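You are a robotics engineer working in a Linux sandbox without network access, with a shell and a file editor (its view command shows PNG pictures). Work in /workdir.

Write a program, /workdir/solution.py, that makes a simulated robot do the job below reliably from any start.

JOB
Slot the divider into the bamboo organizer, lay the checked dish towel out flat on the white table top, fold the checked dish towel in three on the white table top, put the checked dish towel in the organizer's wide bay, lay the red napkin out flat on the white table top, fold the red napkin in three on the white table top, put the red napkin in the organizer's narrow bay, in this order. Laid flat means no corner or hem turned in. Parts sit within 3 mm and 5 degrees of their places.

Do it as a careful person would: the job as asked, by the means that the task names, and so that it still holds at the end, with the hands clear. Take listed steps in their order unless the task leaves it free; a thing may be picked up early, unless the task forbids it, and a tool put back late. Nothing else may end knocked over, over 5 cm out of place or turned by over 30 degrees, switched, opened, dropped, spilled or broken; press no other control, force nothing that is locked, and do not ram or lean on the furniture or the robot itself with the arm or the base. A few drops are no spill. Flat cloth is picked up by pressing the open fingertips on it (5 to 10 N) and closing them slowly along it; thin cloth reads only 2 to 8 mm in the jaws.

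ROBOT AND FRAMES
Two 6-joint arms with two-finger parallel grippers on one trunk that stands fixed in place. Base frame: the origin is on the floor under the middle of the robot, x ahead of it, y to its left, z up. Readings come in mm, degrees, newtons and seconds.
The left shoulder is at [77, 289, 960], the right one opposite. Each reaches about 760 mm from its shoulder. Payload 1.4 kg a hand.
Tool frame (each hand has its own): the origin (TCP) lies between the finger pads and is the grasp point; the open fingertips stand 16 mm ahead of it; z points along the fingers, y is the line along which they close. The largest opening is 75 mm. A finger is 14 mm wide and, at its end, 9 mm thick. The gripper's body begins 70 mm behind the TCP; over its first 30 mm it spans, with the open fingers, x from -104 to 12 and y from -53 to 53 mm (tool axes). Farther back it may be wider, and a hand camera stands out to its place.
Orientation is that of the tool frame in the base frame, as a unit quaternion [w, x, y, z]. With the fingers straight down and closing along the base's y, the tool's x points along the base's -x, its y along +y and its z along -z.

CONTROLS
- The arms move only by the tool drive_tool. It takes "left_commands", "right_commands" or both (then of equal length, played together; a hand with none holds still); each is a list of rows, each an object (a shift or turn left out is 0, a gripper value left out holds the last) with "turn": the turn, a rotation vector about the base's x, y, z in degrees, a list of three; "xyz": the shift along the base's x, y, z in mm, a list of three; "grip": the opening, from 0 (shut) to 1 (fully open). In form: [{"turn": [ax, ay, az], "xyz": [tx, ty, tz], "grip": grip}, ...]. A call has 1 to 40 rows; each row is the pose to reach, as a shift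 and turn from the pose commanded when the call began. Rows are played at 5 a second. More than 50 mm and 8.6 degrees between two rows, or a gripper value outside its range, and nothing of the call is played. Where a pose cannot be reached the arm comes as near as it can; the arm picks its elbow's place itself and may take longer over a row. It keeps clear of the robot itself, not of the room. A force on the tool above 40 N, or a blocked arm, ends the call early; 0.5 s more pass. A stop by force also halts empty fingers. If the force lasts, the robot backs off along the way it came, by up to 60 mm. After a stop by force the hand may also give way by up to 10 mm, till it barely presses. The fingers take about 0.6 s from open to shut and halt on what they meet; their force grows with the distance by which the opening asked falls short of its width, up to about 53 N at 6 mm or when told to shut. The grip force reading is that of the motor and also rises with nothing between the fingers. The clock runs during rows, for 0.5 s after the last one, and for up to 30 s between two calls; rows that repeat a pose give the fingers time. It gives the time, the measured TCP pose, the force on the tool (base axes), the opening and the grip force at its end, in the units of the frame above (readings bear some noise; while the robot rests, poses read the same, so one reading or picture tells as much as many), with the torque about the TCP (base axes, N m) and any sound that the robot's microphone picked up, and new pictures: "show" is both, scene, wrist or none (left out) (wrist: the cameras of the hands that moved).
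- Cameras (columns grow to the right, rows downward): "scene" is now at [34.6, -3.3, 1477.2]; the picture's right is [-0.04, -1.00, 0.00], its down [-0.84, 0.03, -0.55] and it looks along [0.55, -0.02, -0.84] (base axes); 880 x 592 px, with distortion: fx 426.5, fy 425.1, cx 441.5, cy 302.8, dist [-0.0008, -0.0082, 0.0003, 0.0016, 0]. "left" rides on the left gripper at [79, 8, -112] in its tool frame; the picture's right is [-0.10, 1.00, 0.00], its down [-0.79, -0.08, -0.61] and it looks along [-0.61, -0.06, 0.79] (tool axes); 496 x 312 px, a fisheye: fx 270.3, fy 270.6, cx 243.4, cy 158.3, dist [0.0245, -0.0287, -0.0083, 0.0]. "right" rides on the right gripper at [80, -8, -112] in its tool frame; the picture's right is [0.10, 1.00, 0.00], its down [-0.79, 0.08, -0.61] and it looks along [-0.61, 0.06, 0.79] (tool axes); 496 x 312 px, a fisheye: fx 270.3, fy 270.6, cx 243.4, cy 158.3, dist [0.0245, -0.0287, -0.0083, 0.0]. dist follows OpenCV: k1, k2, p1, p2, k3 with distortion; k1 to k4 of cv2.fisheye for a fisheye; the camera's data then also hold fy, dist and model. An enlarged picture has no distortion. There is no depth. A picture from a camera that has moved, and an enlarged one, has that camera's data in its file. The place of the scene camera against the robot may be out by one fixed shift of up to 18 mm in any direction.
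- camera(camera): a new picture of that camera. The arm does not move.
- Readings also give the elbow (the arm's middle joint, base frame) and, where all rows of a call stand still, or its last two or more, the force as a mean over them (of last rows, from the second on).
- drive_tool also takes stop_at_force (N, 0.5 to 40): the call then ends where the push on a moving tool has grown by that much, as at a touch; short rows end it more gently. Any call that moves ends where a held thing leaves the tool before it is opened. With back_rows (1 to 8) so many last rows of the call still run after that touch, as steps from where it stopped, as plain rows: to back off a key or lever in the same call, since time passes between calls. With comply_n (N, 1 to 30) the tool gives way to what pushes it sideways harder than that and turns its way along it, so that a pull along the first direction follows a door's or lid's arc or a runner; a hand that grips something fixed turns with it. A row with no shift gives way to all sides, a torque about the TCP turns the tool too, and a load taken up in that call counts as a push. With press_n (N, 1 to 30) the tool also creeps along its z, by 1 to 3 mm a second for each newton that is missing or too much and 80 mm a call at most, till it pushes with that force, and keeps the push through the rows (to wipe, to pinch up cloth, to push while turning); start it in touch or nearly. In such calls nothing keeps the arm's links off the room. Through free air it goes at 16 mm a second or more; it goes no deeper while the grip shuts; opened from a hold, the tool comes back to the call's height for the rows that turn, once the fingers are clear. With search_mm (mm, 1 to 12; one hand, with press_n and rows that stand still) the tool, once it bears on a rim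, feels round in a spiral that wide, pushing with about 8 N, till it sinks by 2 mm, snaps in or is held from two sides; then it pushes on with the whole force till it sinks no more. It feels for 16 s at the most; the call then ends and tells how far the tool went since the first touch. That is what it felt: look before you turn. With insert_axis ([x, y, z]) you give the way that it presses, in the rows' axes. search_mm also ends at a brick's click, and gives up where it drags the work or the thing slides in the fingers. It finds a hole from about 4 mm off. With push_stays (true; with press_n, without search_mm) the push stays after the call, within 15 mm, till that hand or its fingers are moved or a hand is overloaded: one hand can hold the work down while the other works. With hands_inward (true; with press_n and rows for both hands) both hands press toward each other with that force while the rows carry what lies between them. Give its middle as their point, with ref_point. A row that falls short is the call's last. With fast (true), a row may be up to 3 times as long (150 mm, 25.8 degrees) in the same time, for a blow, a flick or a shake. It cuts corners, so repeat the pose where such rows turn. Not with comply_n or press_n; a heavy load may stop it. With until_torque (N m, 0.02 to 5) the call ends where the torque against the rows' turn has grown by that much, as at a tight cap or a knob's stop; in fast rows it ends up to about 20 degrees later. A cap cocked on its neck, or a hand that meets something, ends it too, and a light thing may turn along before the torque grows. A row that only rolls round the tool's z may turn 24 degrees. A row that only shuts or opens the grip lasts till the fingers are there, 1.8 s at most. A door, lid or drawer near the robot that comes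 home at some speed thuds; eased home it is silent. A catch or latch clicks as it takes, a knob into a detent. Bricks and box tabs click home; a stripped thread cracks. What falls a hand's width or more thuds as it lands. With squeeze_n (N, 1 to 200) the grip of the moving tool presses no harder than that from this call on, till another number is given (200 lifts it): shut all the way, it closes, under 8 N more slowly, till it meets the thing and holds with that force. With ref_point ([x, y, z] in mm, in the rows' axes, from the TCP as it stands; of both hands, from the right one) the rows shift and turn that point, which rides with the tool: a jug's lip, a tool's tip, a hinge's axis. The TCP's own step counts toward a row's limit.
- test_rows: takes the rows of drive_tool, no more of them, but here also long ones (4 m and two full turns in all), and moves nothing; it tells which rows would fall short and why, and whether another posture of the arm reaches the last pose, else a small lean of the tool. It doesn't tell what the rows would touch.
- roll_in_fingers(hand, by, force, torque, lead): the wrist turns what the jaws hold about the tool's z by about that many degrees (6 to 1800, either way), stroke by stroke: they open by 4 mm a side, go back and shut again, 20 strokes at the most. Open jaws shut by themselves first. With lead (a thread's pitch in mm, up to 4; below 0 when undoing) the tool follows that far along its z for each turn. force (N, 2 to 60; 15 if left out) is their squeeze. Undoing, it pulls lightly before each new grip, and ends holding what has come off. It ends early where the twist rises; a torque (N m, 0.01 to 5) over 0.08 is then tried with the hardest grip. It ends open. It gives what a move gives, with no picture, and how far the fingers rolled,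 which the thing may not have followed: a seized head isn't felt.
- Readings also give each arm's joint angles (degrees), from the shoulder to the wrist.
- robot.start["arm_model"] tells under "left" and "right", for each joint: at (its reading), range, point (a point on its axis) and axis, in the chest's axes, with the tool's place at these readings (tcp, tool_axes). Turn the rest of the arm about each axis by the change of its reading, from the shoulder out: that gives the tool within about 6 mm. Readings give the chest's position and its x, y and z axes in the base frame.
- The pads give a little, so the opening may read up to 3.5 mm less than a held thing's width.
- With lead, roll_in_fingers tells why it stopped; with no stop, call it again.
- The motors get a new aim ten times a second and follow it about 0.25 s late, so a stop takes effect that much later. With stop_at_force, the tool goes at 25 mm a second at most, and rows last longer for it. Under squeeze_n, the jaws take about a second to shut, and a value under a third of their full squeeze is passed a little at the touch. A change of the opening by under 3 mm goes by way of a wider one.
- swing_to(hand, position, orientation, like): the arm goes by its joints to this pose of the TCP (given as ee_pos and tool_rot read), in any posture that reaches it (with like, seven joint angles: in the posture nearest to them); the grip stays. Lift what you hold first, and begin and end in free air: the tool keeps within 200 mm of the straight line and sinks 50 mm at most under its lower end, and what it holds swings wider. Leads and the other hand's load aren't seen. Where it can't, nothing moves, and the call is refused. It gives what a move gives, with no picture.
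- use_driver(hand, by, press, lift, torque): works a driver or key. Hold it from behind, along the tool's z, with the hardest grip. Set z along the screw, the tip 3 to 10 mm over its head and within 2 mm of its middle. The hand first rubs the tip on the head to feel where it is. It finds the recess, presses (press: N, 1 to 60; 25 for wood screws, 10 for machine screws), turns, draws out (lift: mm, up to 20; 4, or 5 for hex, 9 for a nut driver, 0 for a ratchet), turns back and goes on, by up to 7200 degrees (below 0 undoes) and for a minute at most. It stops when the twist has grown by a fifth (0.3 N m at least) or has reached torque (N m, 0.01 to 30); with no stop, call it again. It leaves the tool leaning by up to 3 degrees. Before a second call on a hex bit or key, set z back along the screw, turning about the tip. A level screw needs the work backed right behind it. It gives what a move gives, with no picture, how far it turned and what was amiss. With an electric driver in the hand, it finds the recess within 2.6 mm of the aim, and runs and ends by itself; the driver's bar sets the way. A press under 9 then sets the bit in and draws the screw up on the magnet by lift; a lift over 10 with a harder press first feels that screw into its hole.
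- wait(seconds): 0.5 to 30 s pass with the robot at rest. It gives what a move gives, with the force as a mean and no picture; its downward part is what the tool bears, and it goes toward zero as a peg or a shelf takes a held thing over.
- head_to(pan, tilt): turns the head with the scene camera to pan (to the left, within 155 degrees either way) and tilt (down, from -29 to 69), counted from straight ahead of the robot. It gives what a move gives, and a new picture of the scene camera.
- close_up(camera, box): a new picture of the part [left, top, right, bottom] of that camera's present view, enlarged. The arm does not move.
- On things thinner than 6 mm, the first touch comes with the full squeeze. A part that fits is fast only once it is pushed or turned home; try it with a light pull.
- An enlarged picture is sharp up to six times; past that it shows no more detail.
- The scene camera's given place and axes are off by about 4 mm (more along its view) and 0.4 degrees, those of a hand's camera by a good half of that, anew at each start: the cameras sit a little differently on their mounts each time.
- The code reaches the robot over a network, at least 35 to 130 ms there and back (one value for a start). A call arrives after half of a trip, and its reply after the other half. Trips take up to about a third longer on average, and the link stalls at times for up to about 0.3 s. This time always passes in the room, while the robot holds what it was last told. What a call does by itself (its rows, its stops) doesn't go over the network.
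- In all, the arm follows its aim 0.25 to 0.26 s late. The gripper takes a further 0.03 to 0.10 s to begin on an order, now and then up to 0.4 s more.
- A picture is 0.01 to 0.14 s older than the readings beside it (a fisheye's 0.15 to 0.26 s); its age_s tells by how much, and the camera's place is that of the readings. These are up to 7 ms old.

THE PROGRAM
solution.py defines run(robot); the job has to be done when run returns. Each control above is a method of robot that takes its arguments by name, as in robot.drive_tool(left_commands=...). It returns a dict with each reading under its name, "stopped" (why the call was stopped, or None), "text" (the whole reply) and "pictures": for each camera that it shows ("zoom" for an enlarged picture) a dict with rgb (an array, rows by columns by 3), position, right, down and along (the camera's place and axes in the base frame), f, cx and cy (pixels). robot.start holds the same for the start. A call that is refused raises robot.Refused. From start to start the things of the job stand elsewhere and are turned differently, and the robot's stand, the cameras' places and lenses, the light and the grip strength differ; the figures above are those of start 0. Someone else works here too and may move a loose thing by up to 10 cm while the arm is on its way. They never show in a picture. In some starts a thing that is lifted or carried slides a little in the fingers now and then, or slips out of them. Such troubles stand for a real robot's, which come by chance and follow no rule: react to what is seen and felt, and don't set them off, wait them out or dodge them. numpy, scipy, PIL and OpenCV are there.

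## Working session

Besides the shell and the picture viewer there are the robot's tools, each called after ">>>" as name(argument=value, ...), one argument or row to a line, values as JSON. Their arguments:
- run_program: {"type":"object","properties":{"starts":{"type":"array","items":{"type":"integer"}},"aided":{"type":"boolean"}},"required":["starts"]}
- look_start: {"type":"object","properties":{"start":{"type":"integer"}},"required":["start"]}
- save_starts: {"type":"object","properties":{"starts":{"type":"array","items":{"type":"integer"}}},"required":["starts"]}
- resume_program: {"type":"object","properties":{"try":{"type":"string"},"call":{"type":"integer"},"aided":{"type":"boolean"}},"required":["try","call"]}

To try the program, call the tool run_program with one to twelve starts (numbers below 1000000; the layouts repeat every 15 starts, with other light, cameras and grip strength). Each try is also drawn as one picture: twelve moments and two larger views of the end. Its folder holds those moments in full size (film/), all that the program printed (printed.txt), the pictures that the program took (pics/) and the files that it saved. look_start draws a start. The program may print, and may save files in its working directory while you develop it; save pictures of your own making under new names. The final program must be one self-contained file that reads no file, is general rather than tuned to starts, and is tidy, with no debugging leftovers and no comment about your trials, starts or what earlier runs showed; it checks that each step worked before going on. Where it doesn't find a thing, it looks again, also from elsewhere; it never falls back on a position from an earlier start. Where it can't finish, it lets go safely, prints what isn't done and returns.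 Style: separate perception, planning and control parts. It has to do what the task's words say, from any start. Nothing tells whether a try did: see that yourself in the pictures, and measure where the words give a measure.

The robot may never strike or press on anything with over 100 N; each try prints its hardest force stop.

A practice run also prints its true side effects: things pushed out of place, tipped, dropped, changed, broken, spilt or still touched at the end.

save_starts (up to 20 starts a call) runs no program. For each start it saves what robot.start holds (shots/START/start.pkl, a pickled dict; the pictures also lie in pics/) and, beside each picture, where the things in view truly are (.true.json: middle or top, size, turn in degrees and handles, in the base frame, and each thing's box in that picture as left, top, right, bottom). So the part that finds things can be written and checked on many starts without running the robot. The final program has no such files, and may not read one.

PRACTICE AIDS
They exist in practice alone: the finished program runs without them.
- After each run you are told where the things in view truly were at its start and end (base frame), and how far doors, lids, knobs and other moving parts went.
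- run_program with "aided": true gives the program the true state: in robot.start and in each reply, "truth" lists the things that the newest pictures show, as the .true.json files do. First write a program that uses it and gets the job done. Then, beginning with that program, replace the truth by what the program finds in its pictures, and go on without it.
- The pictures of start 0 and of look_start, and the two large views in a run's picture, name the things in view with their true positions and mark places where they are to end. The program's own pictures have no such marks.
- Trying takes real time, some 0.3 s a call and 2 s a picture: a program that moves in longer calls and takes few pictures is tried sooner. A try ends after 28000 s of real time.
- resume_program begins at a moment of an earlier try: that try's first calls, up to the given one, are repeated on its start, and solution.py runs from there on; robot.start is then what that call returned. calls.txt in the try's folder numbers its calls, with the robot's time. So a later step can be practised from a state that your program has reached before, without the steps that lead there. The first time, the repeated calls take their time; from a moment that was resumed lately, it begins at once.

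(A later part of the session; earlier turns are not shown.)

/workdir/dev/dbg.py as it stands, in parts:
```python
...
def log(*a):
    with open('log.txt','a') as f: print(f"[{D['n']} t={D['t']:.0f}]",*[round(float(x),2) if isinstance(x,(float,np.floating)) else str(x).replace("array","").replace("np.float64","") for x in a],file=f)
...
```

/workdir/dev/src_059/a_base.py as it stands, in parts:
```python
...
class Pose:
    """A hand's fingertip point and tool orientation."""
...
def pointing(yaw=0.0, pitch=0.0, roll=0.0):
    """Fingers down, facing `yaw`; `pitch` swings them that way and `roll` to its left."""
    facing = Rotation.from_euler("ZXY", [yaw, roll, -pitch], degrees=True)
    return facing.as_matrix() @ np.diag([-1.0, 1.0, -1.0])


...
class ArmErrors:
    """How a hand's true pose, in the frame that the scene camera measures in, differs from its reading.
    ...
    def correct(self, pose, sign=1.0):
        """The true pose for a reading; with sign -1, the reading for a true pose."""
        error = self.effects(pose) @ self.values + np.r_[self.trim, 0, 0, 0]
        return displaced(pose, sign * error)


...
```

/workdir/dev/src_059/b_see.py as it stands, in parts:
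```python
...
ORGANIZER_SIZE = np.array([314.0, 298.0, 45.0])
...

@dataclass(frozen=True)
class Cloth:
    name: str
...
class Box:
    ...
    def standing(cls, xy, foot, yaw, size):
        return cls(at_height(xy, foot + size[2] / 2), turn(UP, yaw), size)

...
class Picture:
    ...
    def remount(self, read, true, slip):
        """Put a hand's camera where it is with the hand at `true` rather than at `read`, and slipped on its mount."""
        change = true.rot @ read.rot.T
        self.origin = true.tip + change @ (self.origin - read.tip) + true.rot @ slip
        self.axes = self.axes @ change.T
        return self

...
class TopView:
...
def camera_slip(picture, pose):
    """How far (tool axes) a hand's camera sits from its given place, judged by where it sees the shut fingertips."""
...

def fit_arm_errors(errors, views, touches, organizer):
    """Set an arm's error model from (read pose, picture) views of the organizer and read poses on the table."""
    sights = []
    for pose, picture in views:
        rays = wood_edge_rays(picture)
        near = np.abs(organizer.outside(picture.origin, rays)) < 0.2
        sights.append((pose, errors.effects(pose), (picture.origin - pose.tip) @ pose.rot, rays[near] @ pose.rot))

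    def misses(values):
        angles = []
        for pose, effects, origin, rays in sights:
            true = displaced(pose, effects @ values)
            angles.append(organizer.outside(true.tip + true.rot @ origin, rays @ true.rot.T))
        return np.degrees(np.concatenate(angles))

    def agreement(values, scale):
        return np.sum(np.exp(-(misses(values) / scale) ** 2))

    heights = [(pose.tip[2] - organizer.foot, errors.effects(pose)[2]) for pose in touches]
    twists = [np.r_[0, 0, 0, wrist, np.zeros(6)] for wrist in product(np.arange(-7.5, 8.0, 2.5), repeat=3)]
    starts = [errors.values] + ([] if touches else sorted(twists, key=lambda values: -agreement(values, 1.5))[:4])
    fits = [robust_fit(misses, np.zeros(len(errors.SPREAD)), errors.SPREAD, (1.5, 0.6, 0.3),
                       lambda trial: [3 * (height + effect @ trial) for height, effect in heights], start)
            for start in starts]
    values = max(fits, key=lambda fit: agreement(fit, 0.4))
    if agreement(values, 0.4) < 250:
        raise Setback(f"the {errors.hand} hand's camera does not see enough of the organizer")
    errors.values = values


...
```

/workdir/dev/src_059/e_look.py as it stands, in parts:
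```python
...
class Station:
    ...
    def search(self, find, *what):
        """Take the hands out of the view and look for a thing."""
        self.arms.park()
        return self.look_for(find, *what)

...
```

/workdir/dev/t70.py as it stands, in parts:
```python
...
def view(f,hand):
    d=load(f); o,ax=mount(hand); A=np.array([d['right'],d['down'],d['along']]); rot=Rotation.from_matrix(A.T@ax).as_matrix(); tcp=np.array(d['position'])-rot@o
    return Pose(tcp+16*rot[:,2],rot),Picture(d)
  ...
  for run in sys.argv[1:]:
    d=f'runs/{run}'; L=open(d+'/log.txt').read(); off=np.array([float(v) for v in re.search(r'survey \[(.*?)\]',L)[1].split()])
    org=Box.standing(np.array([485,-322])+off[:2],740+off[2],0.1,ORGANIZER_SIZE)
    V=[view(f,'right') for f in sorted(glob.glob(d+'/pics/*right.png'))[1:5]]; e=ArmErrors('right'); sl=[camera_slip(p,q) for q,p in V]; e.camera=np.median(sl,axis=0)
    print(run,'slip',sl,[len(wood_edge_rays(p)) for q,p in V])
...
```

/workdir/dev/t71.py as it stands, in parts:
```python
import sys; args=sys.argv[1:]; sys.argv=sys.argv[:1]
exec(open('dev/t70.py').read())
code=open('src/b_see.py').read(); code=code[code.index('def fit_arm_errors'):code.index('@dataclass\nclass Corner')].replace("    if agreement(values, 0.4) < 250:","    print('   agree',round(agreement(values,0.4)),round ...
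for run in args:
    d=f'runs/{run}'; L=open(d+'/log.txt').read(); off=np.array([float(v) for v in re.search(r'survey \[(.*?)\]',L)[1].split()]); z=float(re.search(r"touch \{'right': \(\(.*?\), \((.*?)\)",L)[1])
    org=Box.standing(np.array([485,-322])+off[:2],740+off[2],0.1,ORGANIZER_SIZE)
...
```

View /workdir/dev/s.png

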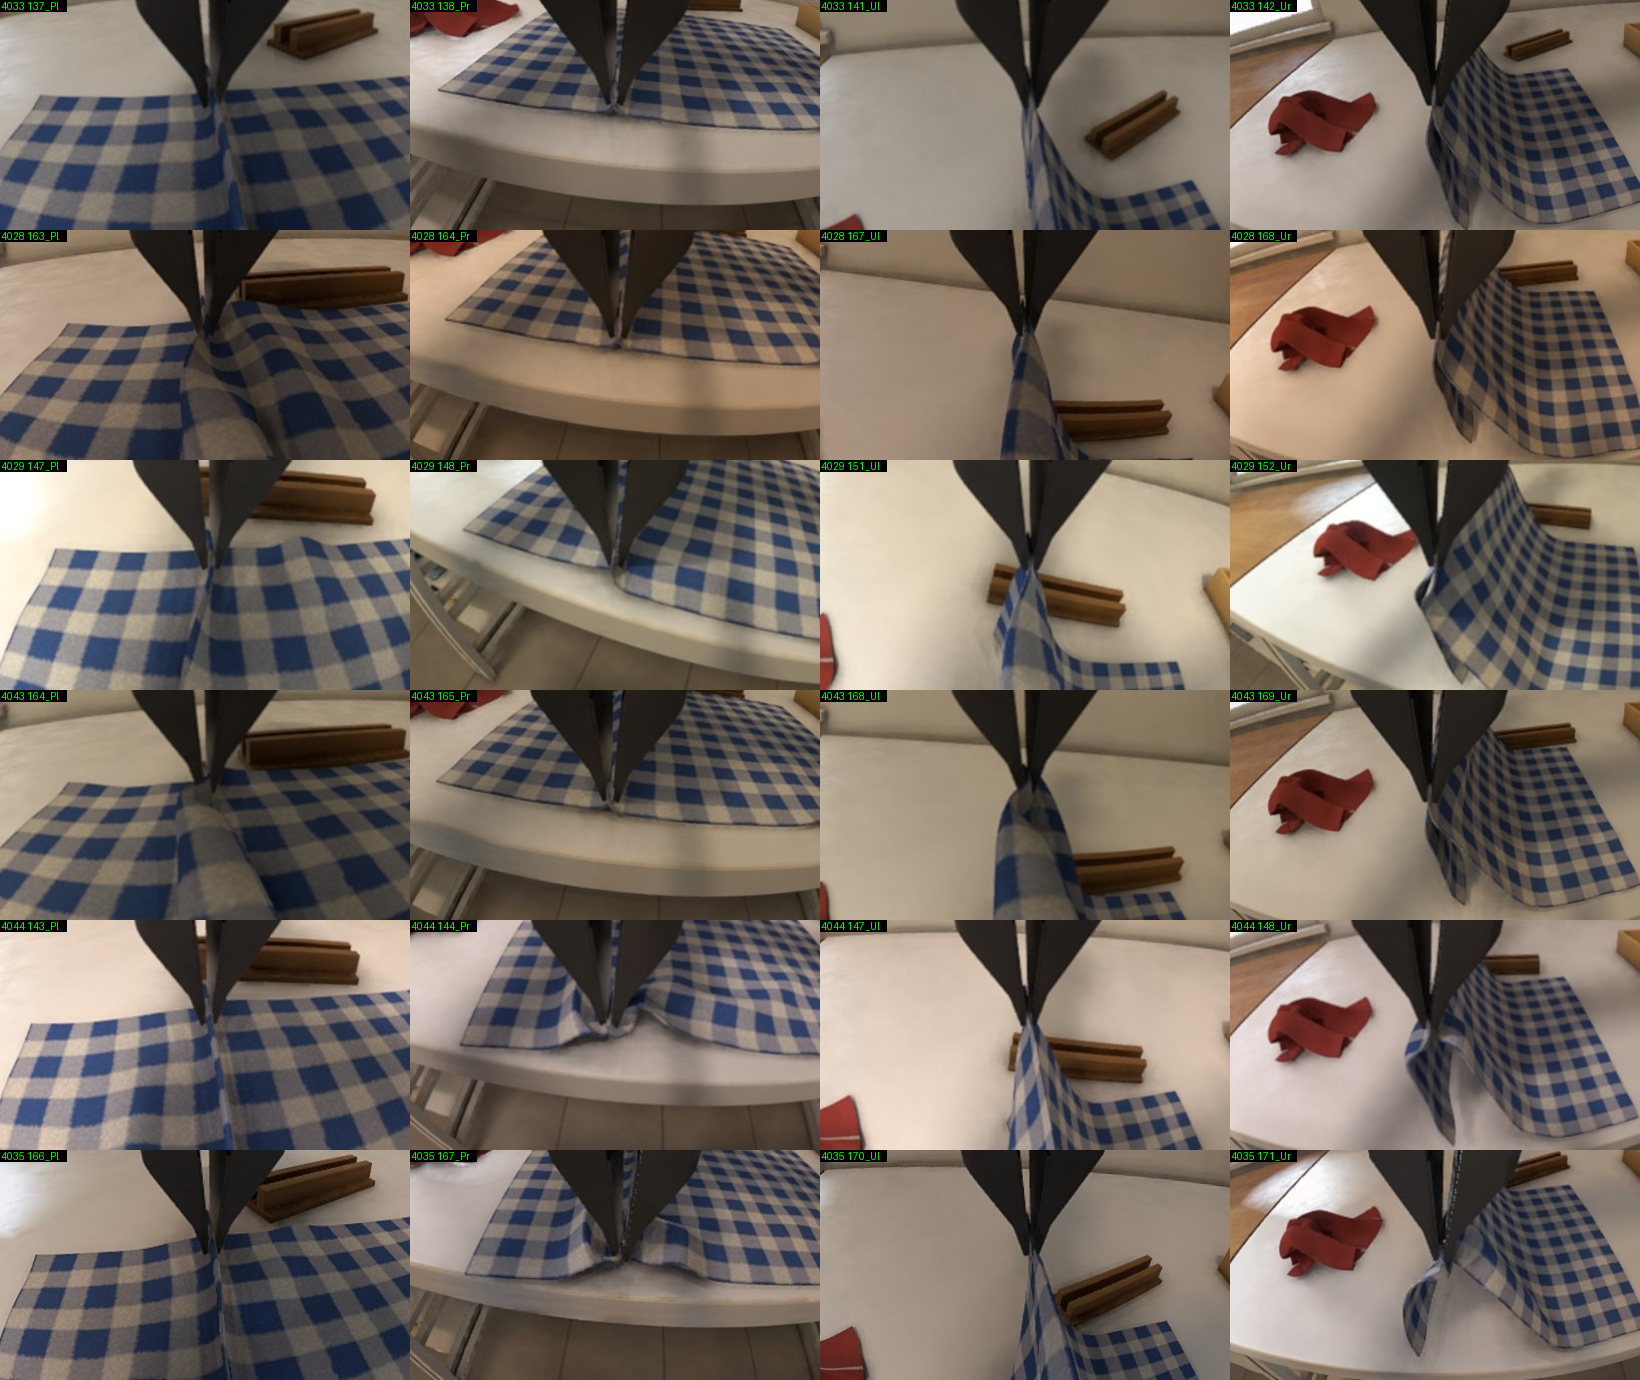

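```bash
cd /workdir; cat dev/ps.py; python3 dev/ps.py 063
```

```text
import sys,glob,json,re,numpy as np
def order(c):
    c=sorted(c); n,f=sorted(c[:2],key=lambda p:-p[1]),sorted(c[2:],key=lambda p:-p[1]); return np.array([n[0],f[0],n[1],f[1]])
rows=[]
for d in sorted(glob.glob(f'/workdir/runs/{sys.argv[1]}_start*')):
    T=None
    for l in open(d+'/log.txt'):
        if '] T {' in l: T=json.loads(l.split('] T ')[1])
        m=re.search(r'\[(\d+) .*\] C (.) (.) (\{.*)',l)
        if m and T:
            if m[3]=='F': F=json.loads(m[4])
            if m[3]=='P':
                P=json.loads(m[4]); g=(order(P['c'])-order(F['c']))[:,1]; f=order(F['c'])
                rows.append((T['k'],T['w'],T['off'],f"{d[-4:]}:{m[1]} {T['k']} w{T['w']:.0f} off{T['off']:4d} ins{T['ins']} p{int(T['pitch'][0])}/{int(T['pitch'][1])} near L{-g[0]:3d} R{g[2]:3d} ({f[0,1]-P['tips'][1][1]}) far L{-g[1]:3d} R{g[3]:3d} ({f[1,1]-P['tips'][0][1]}) op {P['open'][1]:.1f} {P['open'][0]:.1f} top {P['top']:.0f}")); T=None
for r in sorted(rows): print(r[3])
4057:228 c w40 off -11 ins[24, 18] p26/26 near L 22 R 24 (137) far L 17 R 11 (127) op 1.7 2.3 top 20
4063:285 c w40 off -11 ins[24, 18] p32/32 near L 11 R  1 (134) far L 23 R 14 (134) op 0.0 2.3 top 17
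4057:476 c w40 off -10 ins[16, 10] p20/26 near L 33 R 22 (134) far L 21 R 13 (128) op 1.7 2.3 top 19
4057:513 c w40 off  -9 ins[24, 10] p26/38 near L  7 R 22 (135) far L 27 R 11 (128) op 1.8 2.3 top 21
4061:377 c w40 off  -9 ins[24, 10] p26/38 near L 25 R 21 (137) far L 20 R 16 (132) op 1.7 2.4 top 20
4057:265 c w40 off  -8 ins[16, 10] p20/20 near L 22 R 25 (134) far L 19 R 10 (126) op 1.6 2.3 top 21
4063:453 c w40 off  -6 ins[16, 18] p20/20 near L 15 R 36 (131) far L 17 R 16 (126) op 1.7 2.6 top 23
4064:371 c w40 off  -5 ins[16, 10] p26/32 near L 14 R 28 (128) far L 21 R 14 (131) op 2.6 2.1 top 20
4057:550 c w40 off  -4 ins[16, 18] p26/38 near L 18 R 24 (130) far L 15 R 18 (121) op 2.1 2.2 top 21
4052:250 c w40 off  -2 ins[24, 18] p32/26 near L  9 R  8 (127) far L 51 R  6 (123) op 0.0 1.7 top 19
4064:281 c w40 off   0 ins[16, 18] p26/26 near L  8 R 12 (125) far L 47 R 52 (122) op 0.0 2.2 top 27
4052:546 c w40 off   1 ins[16, 18] p26/38 near L  6 R 44 (124) far L 17 R 25 (122) op 7.9 1.9 top 20
4063:482 c w40 off   1 ins[16, 10] p20/20 near L 16 R 34 (129) far L 11 R 34 (117) op 2.1 1.7 top 18
4052:438 c w40 off   2 ins[16, 18] p32/26 near L 32 R 22 (121) far L 16 R  8 (122) op 2.0 2.2 top 16
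4057:323 c w40 off   5 ins[16, 10] p20/32 near L  5 R 10 (124) far L 34 R 11 (112) op 0.0 2.0 top 17
4057:286 c w40 off   8 ins[16, 18] p26/32 near L 29 R 18 (113) far L 19 R  5 (108) op 1.4 2.2 top 20
4063:223 c w48 off -15 ins[16, 10] p20/20 near L 34 R 20 (141) far L 20 R 16 (133) op 2.3 2.6 top 19
4061:209 c w48 off -10 ins[24, 18] p26/38 near L 22 R 21 (140) far L 26 R 16 (133) op 2.1 2.5 top 20
4063:383 c w48 off -10 ins[24, 10] p26/32 near L 19 R 22 (136) far L 20 R 21 (133) op 2.3 2.2 top 21
4063:137 c w48 off  -9 ins[24, 10] p26/32 near L 14 R 28 (132) far L 23 R 16 (135) op 2.6 2.6 top 20
4052:511 c w48 off  -6 ins[16, 10] p26/26 near L 15 R 31 (131) far L 21 R 13 (129) op 2.3 2.2 top 20
4063:170 c w48 off  -2 ins[16, 10] p26/32 near L 12 R 32 (128) far L 14 R 20 (124) op 2.3 2.5 top 20
4064:178 c w48 off  -1 ins[24, 10] p32/26 near L 14 R 32 (128) far L 13 R 21 (124) op 2.5 2.5 top 19
4057:439 c w48 off   0 ins[24, 10] p26/32 near L 16 R 27 (125) far L 28 R 18 (120) op 2.7 2.3 top 19
4061:477 c w48 off   1 ins[24, 18] p32/38 near L 44 R 27 (124) far L 12 R 36 (126) op 2.8 2.4 top 17
4061:409 c w48 off   2 ins[24, 10] p32/20 near L 17 R 26 (127) far L 13 R 23 (121) op 2.5 2.3 top 20
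4064:451 c w48 off   2 ins[16, 18] p26/20 near L 40 R 38 (124) far L 42 R 37 (122) op 3.0 2.6 top 22
4052:388 c w48 off   5 ins[24, 18] p26/20 near L 20 R 10 (120) far L 21 R 12 (114) op 0.0 2.2 top 21
4064:215 c w48 off   5 ins[24, 18] p32/20 near L -5 R 17 (119) far L 23 R 30 (122) op 0.1 2.1 top 23
4052:177 c w48 off   8 ins[16, 18] p26/32 near L 18 R 28 (116) far L 22 R 14 (115) op 2.0 2.0 top 20
4061:277 c w56 off -16 ins[16, 18] p26/32 near L 35 R 32 (144) far L 24 R 10 (137) op 2.7 2.3 top 22
4052:337 c w56 off -13 ins[16, 10] p32/26 near L 24 R 30 (141) far L 36 R 61 (134) op 2.5 2.5 top 24
4052:474 c w56 off -10 ins[24, 18] p32/32 near L 16 R 34 (134) far L 26 R 14 (136) op 2.4 2.4 top 21
4061:441 c w56 off -10 ins[16, 10] p20/26 near L 23 R 24 (137) far L 22 R 17 (132) op 2.8 2.6 top 20
4063:541 c w56 off -10 ins[24, 18] p38/32 near L 23 R 21 (142) far L 20 R 16 (129) op 2.7 2.6 top 20
4052:286 c w56 off  -9 ins[16, 10] p26/38 near L 16 R 32 (133) far L 41 R 49 (130) op 2.7 3.3 top 26
4064:335 c w56 off  -9 ins[24, 10] p32/20 near L 16 R 35 (131) far L 22 R 19 (130) op 3.0 2.6 top 21
4064:409 c w56 off  -7 ins[24, 18] p26/32 near L 17 R 31 (131) far L 22 R 16 (130) op 3.1 2.8 top 21
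4057:172 c w56 off  -6 ins[24, 10] p32/20 near L 21 R 27 (133) far L 14 R 17 (123) op 2.6 2.8 top 22
4061:172 c w56 off  -4 ins[24, 10] p38/26 near L 20 R 28 (133) far L 16 R 17 (126) op 3.0 3.0 top 21
4063:252 c w56 off  -4 ins[16, 18] p26/32 near L 21 R 27 (136) far L 15 R 16 (124) op 2.9 2.7 top 20
4064:142 c w56 off  -2 ins[16, 18] p26/20 near L 12 R 35 (126) far L 17 R 23 (129) op 2.7 2.7 top 20
4057:140 c w56 off  -1 ins[24, 10] p20/20 near L 17 R 31 (127) far L 29 R  9 (121) op 3.0 2.7 top 21
4057:193 c w56 off   0 ins[24, 18] p38/26 near L 11 R 26 (122) far L 13 R 20 (118) op 2.8 2.0 top 20
4061:309 c w56 off   0 ins[16, 10] p26/26 near L 15 R 30 (128) far L 17 R 18 (123) op 3.1 2.5 top 20
4063:318 c w56 off   0 ins[16, 18] p32/20 near L 32 R 40 (124) far L 11 R 23 (120) op 2.3 2.7 top 21
4052:141 c w56 off   1 ins[16, 10] p20/26 near L 42 R 33 (126) far L 12 R 21 (123) op 3.0 2.9 top 20
4061:245 c w56 off   3 ins[16, 18] p26/38 near L 15 R 31 (128) far L 15 R 20 (123) op 2.6 1.8 top 20
4061:547 c w56 off   3 ins[24, 18] p26/26 near L 27 R 34 (120) far L 28 R 24 (121) op 2.5 3.1 top 23
4052:213 c w56 off   4 ins[16, 10] p20/32 near L 25 R 24 (121) far L 27 R 11 (120) op 2.6 2.2 top 20
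4063:191 c w56 off   4 ins[24, 10] p32/20 near L 22 R 19 (119) far L 14 R 28 (121) op 2.4 2.9 top 18
4063:420 c w56 off   4 ins[24, 10] p26/20 near L 22 R 26 (122) far L 25 R 22 (117) op 2.7 2.8 top 21
4057:406 c w56 off   5 ins[24, 10] p32/26 near L 35 R 41 (123) far L 24 R 13 (112) op 3.3 3.0 top 20
4061:341 c w56 off   5 ins[16, 10] p20/26 near L 39 R 32 (123) far L 24 R 16 (119) op 2.6 2.8 top 20
4063:350 c w56 off   6 ins[24, 18] p26/20 near L 23 R 33 (119) far L 13 R 36 (118) op 2.5 2.2 top 22
4061:514 c w56 off   7 ins[24, 10] p38/32 near L 24 R 23 (119) far L 27 R 15 (117) op 2.6 2.8 top 20
4076:493 r w40 off  -7 ins[16, 18] p38/32 near L 29 R 17 (79) far L 32 R 12 (89) op 1.6 8.8 top 20
4078:396 r w40 off  -5 ins[16, 18] p32/20 near L 31 R 20 (81) far L 38 R 20 (79) op 1.8 1.6 top 19
4076:307 r w40 off  -3 ins[24, 10] p38/20 near L 36 R 23 (78) far L 20 R 26 (77) op 8.2 2.1 top 21
4078:293 r w40 off  -2 ins[16, 10] p32/26 near L 28 R 23 (77) far L 17 R 21 (75) op 1.6 1.7 top 20
4079:573 r w40 off  -2 ins[16, 10] p32/20 near L  9 R  6 (87) far L 27 R 18 (77) op 0.2 1.9 top 14
4066:307 r w40 off   1 ins[24, 10] p38/20 near L 36 R 17 (78) far L 19 R 19 (75) op 1.7 1.9 top 20
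4072:478 r w40 off   1 ins[16, 18] p32/14 near L  8 R 51 (78) far L 37 R 17 (74) op 1.8 1.8 top 20
4076:526 r w40 off   2 ins[16, 10] p26/20 near L 18 R 27 (71) far L 19 R 32 (76) op 1.6 1.8 top 24
4066:529 r w40 off   4 ins[16, 10] p32/20 near L 18 R 24 (78) far L 18 R 21 (77) op 1.5 1.8 top 22
4076:270 r w40 off   8 ins[16, 18] p38/26 near L 10 R 43 (69) far L 38 R  6 (65) op 1.7 6.5 top 22
4066:274 r w48 off  -8 ins[24, 18] p38/14 near L 44 R 37 (87) far L 18 R 30 (86) op 1.8 2.3 top 23
4079:434 r w48 off  -8 ins[16, 10] p26/14 near L 12 R 51 (94) far L  5 R -2 (86) op 7.3 0.1 top 19
4066:371 r w48 off  -5 ins[24, 10] p38/32 near L 17 R 31 (84) far L 30 R 13 (80) op 1.6 2.0 top 17
4066:500 r w48 off   3 ins[16, 10] p32/38 near L 21 R 23 (75) far L 21 R 20 (78) op 2.0 1.8 top 21
4076:405 r w48 off   4 ins[16, 18] p38/32 near L 14 R 26 (67) far L 26 R 30 (75) op 2.3 2.5 top 25
4076:456 r w48 off   4 ins[16, 10] p32/32 near L 16 R 29 (71) far L 16 R 21 (77) op 1.9 1.8 top 21
4079:325 r w48 off   9 ins[24, 18] p38/20 near L 10 R 34 (70) far L 21 R 31 (68) op 2.0 1.7 top 23
4078:433 r w48 off  10 ins[16, 18] p38/26 near L 11 R 28 (64) far L 29 R 35 (66) op 1.2 2.0 top 19
4072:412 r w56 off  -8 ins[16, 10] p38/20 near L 19 R 27 (88) far L 19 R 31 (77) op 2.2 2.0 top 23
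4078:549 r w56 off  -8 ins[16, 10] p32/14 near L 48 R 47 (82) far L 25 R 20 (84) op 2.0 2.1 top 43
4066:405 r w56 off  -7 ins[24, 10] p32/20 near L 41 R 27 (84) far L 23 R 49 (81) op 2.3 2.0 top 21
4072:516 r w56 off  -2 ins[24, 10] p38/26 near L 45 R 33 (80) far L 22 R 17 (73) op 2.1 2.3 top 22
4078:360 r w56 off   2 ins[24, 18] p38/14 near L 13 R 29 (72) far L 18 R 24 (72) op 2.3 2.1 top 24
4066:464 r w56 off   3 ins[24, 10] p38/14 near L 22 R 21 (80) far L 21 R 24 (78) op 2.1 2.0 top 22
4078:256 r w56 off   3 ins[24, 10] p38/20 near L 17 R 31 (76) far L 19 R 22 (69) op 2.4 2.1 top 22
4076:354 r w56 off  10 ins[24, 10] p38/38 near L 32 R 34 (65) far L 14 R 29 (70) op 2.2 2.0 top 21
```

```bash
cd /workdir; cat dev/t70.py; cat > dev/t72.py <<'E'
import sys; args=sys.argv[1:]; sys.argv=sys.argv[:1]
exec(open('dev/t70.py').read())
code=open('src/b_see.py').read(); code=code[code.index('def fit_arm_errors'):code.index('@dataclass\nclass Corner')].replace("    if agreement(values, 0.4) < 250:","    print('  ag',round(agreement(values,0.4)),end='')\n    if 0:"); exec(code)
for d in args:
  try:
    L=open(d+'/log.txt').read(); off=np.array([float(v) for v in re.search(r'survey \[(.*?)\]',L)[1].split()]); z=float(re.search(r"touch \{'right': \(\(.*?\), \((.*?)\)",L)[1])
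    org=Box.standing(np.array([485,-322])+off[:2],740+off[2],0.1,ORGANIZER_SIZE)
    V=[view(f,'right') for f in sorted(glob.glob(d+'/pics/*right.png'))[1:5]]; e=ArmErrors('right'); e.camera=np.median([camera_slip(p,q) for q,p in V],axis=0)
    for q,p in V: p.remount(q,q,e.camera)
    print(d[-4:],z,end=''); fit_arm_errors(e,V,[],org)
    Q=[Pose(np.array([485,-345,800.]),pointing(0,28)),Pose(np.array([650,0,790.]),pointing(80,28)),Pose(np.array([330,125,740.]),pointing(0,26))]
    a=[e.correct(q).tip for q in Q]
    t=e.correct(Pose(np.array([360,-80,740+off[2]+z]),pointing(36)),-1); fit_arm_errors(e,V,[t],org)
    print(' ',*[e.correct(q).tip-p for q,p in zip(Q,a)], re.findall(r'trued (\[.*?\])',L)[:1],re.findall(r"match right .*? z (\S+)",L)[:4])
  except Exception as x: print('x',x)
E
python3 dev/t72.py runs/063_start*
```

```text
exec(open('dev/mock.py').read())
def load(f):
    d=json.load(open(f[:-4]+'.json')); d['rgb']=np.array(Image.open(f).convert('RGB')); return d
st=pickle.load(open('start0/start.pkl','rb')) if os.path.exists('start0/start.pkl') else pickle.load(open(sorted(glob.glob('shots/*/start.pkl'))[0],'rb'))
def mount(hand):
    w,x,y,z=st[hand+'_tool_rot']; rot=Rotation.from_quat([x,y,z,w]).as_matrix(); p=st['pictures'][hand]
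    return (np.array(p['position'])-st[hand+'_ee_pos'])@rot, np.array([p['right'],p['down'],p['along']])@rot
def view(f,hand):
    d=load(f); o,ax=mount(hand); A=np.array([d['right'],d['down'],d['along']]); rot=Rotation.from_matrix(A.T@ax).as_matrix(); tcp=np.array(d['position'])-rot@o
    return Pose(tcp+16*rot[:,2],rot),Picture(d)
if __name__=='__main__' and len(sys.argv)>1:
  for run in sys.argv[1:]:
    d=f'runs/{run}'; L=open(d+'/log.txt').read(); off=np.array([float(v) for v in re.search(r'survey \[(.*?)\]',L)[1].split()])
    org=Box.standing(np.array([485,-322])+off[:2],740+off[2],0.1,ORGANIZER_SIZE)
    V=[view(f,'right') for f in sorted(glob.glob(d+'/pics/*right.png'))[1:5]]; e=ArmErrors('right'); sl=[camera_slip(p,q) for q,p in V]; e.camera=np.median(sl,axis=0)
    print(run,'slip',sl,[len(wood_edge_rays(p)) for q,p in V])
    for q,p in V: p.remount(q,q,e.camera)
    try: fit_arm_errors(e,V,[],org); print(e.values)
    except Setback as x: print(x)
4020 9.7  ag 517  ag 227  [-1.6  0.3 -6.3] [-2.   3.9 -5.6] [-2.   5.7 -6. ] [] []
4052 7.3  ag 561  ag 390  [-0.5 -1.1 -2.9] [-3.2  0.7 -1.8] [-3.2  1.8 -3.1] ['[5.3 0.  0.1]'] ['-3.02', '-2.36', '-3.07', '-5.63']
4057 6.1  ag 585  ag 439  [ 2.1  1.3 -4.8] [-0.   1.9 -5.3] [ 0.7  0.8 -4.1] ['[-0.6 -1.4  0.1]'] ['-2.42', '-1.23', '-2.08', '-5.47']
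4061 2.2  ag 590  ag 590  [ 0.3  0.3 -0.5] [-0.2  0.4 -0.4] [-0.1  0.2 -0.4] ['[0.5 1.3 0.1]'] ['-2.17', '-1.65', '-2.53', '-2.14']
4063 4.9  ag 508  ag 419  [ 1.2  0.2 -2.7] [-2.1  1.7 -2.1] [-2.1  0.9 -2.4] ['[0.8 0.4 0.1]'] ['-3.51', '-2.17', '-3.28', '-6.21']
4064 4.6  ag 495  ag 454  [ 0.9  0.9 -1.9] [-1.2  1.9 -1.6] [-0.9  1.1 -1.5] ['[ 2.9 -1.1  0.1]'] ['-2.68', '-1.88', '-2.63', '-5.04']
4066 7.7  ag 607  ag 407  [ 0.8  1.2 -5.9] [-0.3  2.4 -6. ] [ 1.   2.2 -5. ] ['[ 2.9 -2.   0.1]'] ['-2.78', '-1.98', '-2.38', '-4.71']
4067 7.1  ag 557  ag 403  [-0.4 -1.2 -2.8] [-2.9  0.7 -1.4] [-2.8  1.9 -2.8] [] []
4072 11.0  ag 550  ag 294  [  4.7   1.4 -10.8] [ 10.   -0.  -12.3] [14.   2.7 -9.4] ['[ 2.5 -1.3  0.1]'] ['-2.23', '-1.23', '-1.64', '-4.35']
4076 0.6  ag 604  ag 599  [-0.4 -0.3  0.5] [ 0.4 -0.5  0.5] [ 0.3 -0.1  0.4] ['[-4.2  1.8  0.1]'] ['-1.51', '-1.4', '-2.12', '-1.88']
4078 4.1  ag 567  ag 503  [ 0.5  0.3 -2.1] [-1.7  1.4 -1.9] [-1.4  1.1 -2. ] ['[0.7 1.  0.1]'] ['-3.02', '-1.99', '-2.78', '-5.08']
4079 3.4  ag 523  ag 506  [ 0.6  0.5 -1.1] [-0.7  1.  -1. ] [-0.4  0.6 -0.9] ['[1.3 0.4 0.1]'] ['-1.76', '-1.14', '-1.76', '-3.69']
```

```bash
cd /workdir; for s in 4072 4066 4052 4076; do echo $s; grep 'match right' runs/063_start$s/log.txt | head -8 | cut -c1-90; done; grep -h 'cal ' runs/063_start{4072,4066,4052,4076}/log.txt
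```

```text
4072
[95 t=123] match right [7. 2.] 0.92 z -2.23 off [-7.6 -2.4]
[110 t=144] match right [5. 3.] 0.94 z -1.23 off [-4.8 -3.8]
[125 t=165] match right [6. 0.] 0.9 z -1.64 off [-6.   0.4]
[141 t=192] match right [11.  8.] 0.71 z -4.35 off [-9.8 -7.2]
[199 t=262] match right [6. 0.] 0.92 z -1.78 off [-6.6 -2.2]
[215 t=288] match right [11.  8.] 0.73 z -4.86 off [-9.9 -7. ]
[274 t=363] match right [6. 0.] 0.92 z -1.75 off [-6.   0.3]
[291 t=390] match right [12.  8.] 0.79 z -4.53 off [-10.1  -8. ]
4066
[95 t=121] match right [3. 2.] 0.92 z -2.78 off [-2.3 -1.7]
[106 t=138] match right [1. 2.] 0.97 z -1.98 off [-1. -2.]
[118 t=155] match right [2. 1.] 0.96 z -2.38 off [-1.6 -0.7]
[130 t=176] match right [4. 5.] 0.89 z -4.71 off [-2.8 -4.3]
[160 t=215] match right [3. 4.] 0.95 z -2.01 off [-3.8 -4.2]
[213 t=290] match right [2. 2.] 0.95 z -2.16 off [-1.9 -1.5]
[224 t=308] match right [-3.  3.] 0.96 z -4.02 off [ 3.1 -3.2]
[240 t=331] match right [3. 2.] 0.97 z -3.39 off [-2.7 -1.5]
4052
[94 t=119] match right [-1.  1.] 0.86 z -3.02 off [ 1.3 -1.2]
[105 t=135] match right [-2.  2.] 0.97 z -2.36 off [ 1.9 -3.1]
[119 t=154] match right [-1.  3.] 0.97 z -3.07 off [ 2.  -2.4]
[135 t=180] match right [-4.  6.] 0.94 z -5.63 off [ 3.7 -4.7]
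[155 t=221] match right [0. 2.] 0.97 z -2.81 off [-0.4 -2.1]
[171 t=247] match right [0. 7.] 0.87 z -5.59 off [ 3.2 -3.7]
[191 t=283] match right [0. 3.] 0.97 z -3.08 off [ 0.2 -1.8]
[207 t=309] match right [-3.  6.] 0.95 z -5.52 off [ 3.8 -5.3]
4076
[97 t=114] match right [ 0. -1.] 0.94 z -1.51 off [-0.6  0.6]
[108 t=130] match right [ 0. -1.] 0.98 z -1.4 off [1.1 0.5]
[123 t=150] match right [1. 1.] 0.99 z -2.12 off [-0.1 -0.9]
[139 t=177] match right [-2.  1.] 0.94 z -1.88 off [ 0.6 -0.2]
[169 t=218] match right [0. 0.] 0.95 z -0.36 off [-0.3 -0.4]
[189 t=249] match right [ 0. -1.] 0.93 z -0.23 off [0.6 1.1]
[239 t=323] match right [-2.  1.] 0.98 z -1.36 off [ 1.4 -1. ]
[251 t=342] match right [ 2. -1.] 0.99 z -1.48 off [-2.7  0.5]
[21 t=26] cal right [-0.3  0.  -0.1  0.  -2.8 -0.9 -6.3  6.1 -0.9 -0.5  0.1  0. ]
[44 t=53] cal left [ 0.4  0.1 -0.   0.7 -2.1 -0.2 -3.2  2.4 -1.7  0.1  0.1 -0.2]
[21 t=26] cal right [ 0.  -0.2 -0.2  2.3 -1.1 -2.  12.5  3.   1.8 -0.8  0.3  0. ]
[44 t=54] cal left [-0.6 -0.  -0.  -0.9  1.9 -0.6  3.4 -2.5  4.7  0.1  0.1 -0.1]
[21 t=26] cal right [  0.1  -0.1  -0.2  -3.4  -0.5   2.1 -10.5  -8.6  12.6  -1.2   0.4  -0. ]
[45 t=54] cal left [ -1.    0.5   0.1   2.7   3.2   5.8  12.6 -15.3  12.4   0.3  -0.3  -0.1]
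[22 t=27] cal right [ 0.2 -0.  -0.   4.3 -0.5 -0.5 25.4  4.6 -1.2 -0.7  0.3 -0. ]
[46 t=55] cal left [ 0.5  0.4  0.   4.  -1.4  0.7 23.3  7.5 -1.1  0.2 -0.1 -0.1]
```

```bash
cd /workdir; cat > dev/t73.py <<'E'
import sys,glob,json,re,numpy as np
def order(c):
    c=sorted(c); n,f=sorted(c[:2],key=lambda p:-p[1]),sorted(c[2:],key=lambda p:-p[1]); return np.array([n[0],f[0],n[1],f[1]])
for kind in 'cr':
  for d in sorted(glob.glob(f'/workdir/runs/{sys.argv[1]}_start*')):
    R={}
    for l in open(d+'/log.txt'):
        m=re.search(r'\] C (.) (.) (\{.*)',l)
        if m and m[1]==kind:
            R[m[2]]=json.loads(m[3])
            if m[2]=='P':
                F=order(R['F']['c']); P=order(R['P']['c'])
                print(kind,d[-4:],'F',F[:,:2].tolist(),'L',[t[:2] for t in R['L']['tips'][::-1]],'P',[t[:2] for t in R['P']['tips'][::-1]],'dist',P[0,1]-R['P']['tips'][1][1],P[1,1]-R['P']['tips'][0][1])
E
python3 dev/t73.py 062
```

```text
c 4026 F [[-133, 123], [132, 118], [-133, -253], [132, -262]] L [[-113, -1], [117, 0]] P [[-113, 0], [120, 0]] dist 111 105
c 4027 F [[-129, 129], [137, 125], [-129, -257], [138, -255]] L [[-120, 0], [123, 0]] P [[-118, -2], [125, 1]] dist 113 108
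c 4028 F [[-132, 123], [134, 120], [-133, -256], [128, -260]] L [[-115, -2], [123, -1]] P [[-115, -2], [123, 1]] dist 111 88
c 4029 F [[-129, 128], [138, 121], [-128, -257], [137, -256]] L [[-117, -1], [120, 0]] P [[-114, -1], [122, 1]] dist 112 96
c 4033 F [[-133, 128], [134, 125], [-132, -258], [134, -256]] L [[-116, 2], [126, -1]] P [[-116, 2], [126, 1]] dist 114 110
c 4035 F [[-127, 132], [139, 126], [-129, -255], [138, -257]] L [[-117, 0], [122, -4]] P [[-115, 2], [122, -2]] dist 87 111
c 4041 F [[-127, 131], [141, 120], [-127, -258], [138, -256]] L [[-117, 0], [122, 0]] P [[-115, 1], [121, 0]] dist 110 107
c 4042 F [[-131, 129], [136, 126], [-130, -257], [137, -256]] L [[-115, 2], [122, 0]] P [[-115, 1], [122, 1]] dist 116 109
c 4043 F [[-123, 129], [141, 120], [-131, -252], [131, -259]] L [[-116, -3], [121, -2]] P [[-115, -3], [121, 2]] dist 119 87
c 4044 F [[-128, 129], [140, 120], [-127, -257], [138, -257]] L [[-117, -2], [119, 0]] P [[-115, 1], [121, -1]] dist 83 109
c 4048 F [[-131, 129], [135, 124], [-130, -258], [137, -255]] L [[-115, 1], [126, 0]] P [[-116, 2], [126, 2]] dist 113 107
r 4026 F [[-118, 84], [125, 72], [-117, -161], [126, -163]] L [[-105, 3], [109, 0]] P [[-105, 3], [111, 2]] dist 58 50
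r 4027 F [[-118, 83], [125, 74], [-117, -161], [127, -164]] L [[-103, 3], [109, 1]] P [[-103, 2], [109, 2]] dist 57 53
r 4029 F [[-118, 84], [126, 76], [-121, -161], [122, -163]] L [[-105, 0], [113, -1]] P [[-102, 2], [114, 0]] dist 56 55
r 4033 F [[-121, 84], [122, 77], [-122, -160], [121, -162]] L [[-104, 2], [115, 0]] P [[-104, 3], [114, 3]] dist 62 55
r 4035 F [[-115, 87], [127, 76], [-118, -157], [127, -163]] L [[-104, 2], [108, -1]] P [[-103, 3], [108, 1]] dist 61 52
r 4041 F [[-117, 82], [126, 74], [-116, -159], [126, -167]] L [[-107, -2], [110, 0]] P [[-106, -2], [111, 2]] dist 55 53
r 4042 F [[-119, 84], [124, 74], [-117, -159], [127, -163]] L [[-101, 3], [109, -1]] P [[-102, 3], [110, 1]] dist 63 54
r 4043 F [[-115, 87], [130, 72], [-117, -159], [129, -165]] L [[-103, 0], [107, -1]] P [[-102, -1], [108, 0]] dist 65 56
r 4044 F [[-117, 86], [126, 74], [-117, -158], [126, -164]] L [[-105, 1], [111, 0]] P [[-103, 3], [115, 0]] dist 59 53
r 4048 F [[-119, 83], [124, 73], [-118, -158], [124, -164]] L [[-103, 2], [112, 3]] P [[-102, 4], [112, 5]] dist 63 46
```

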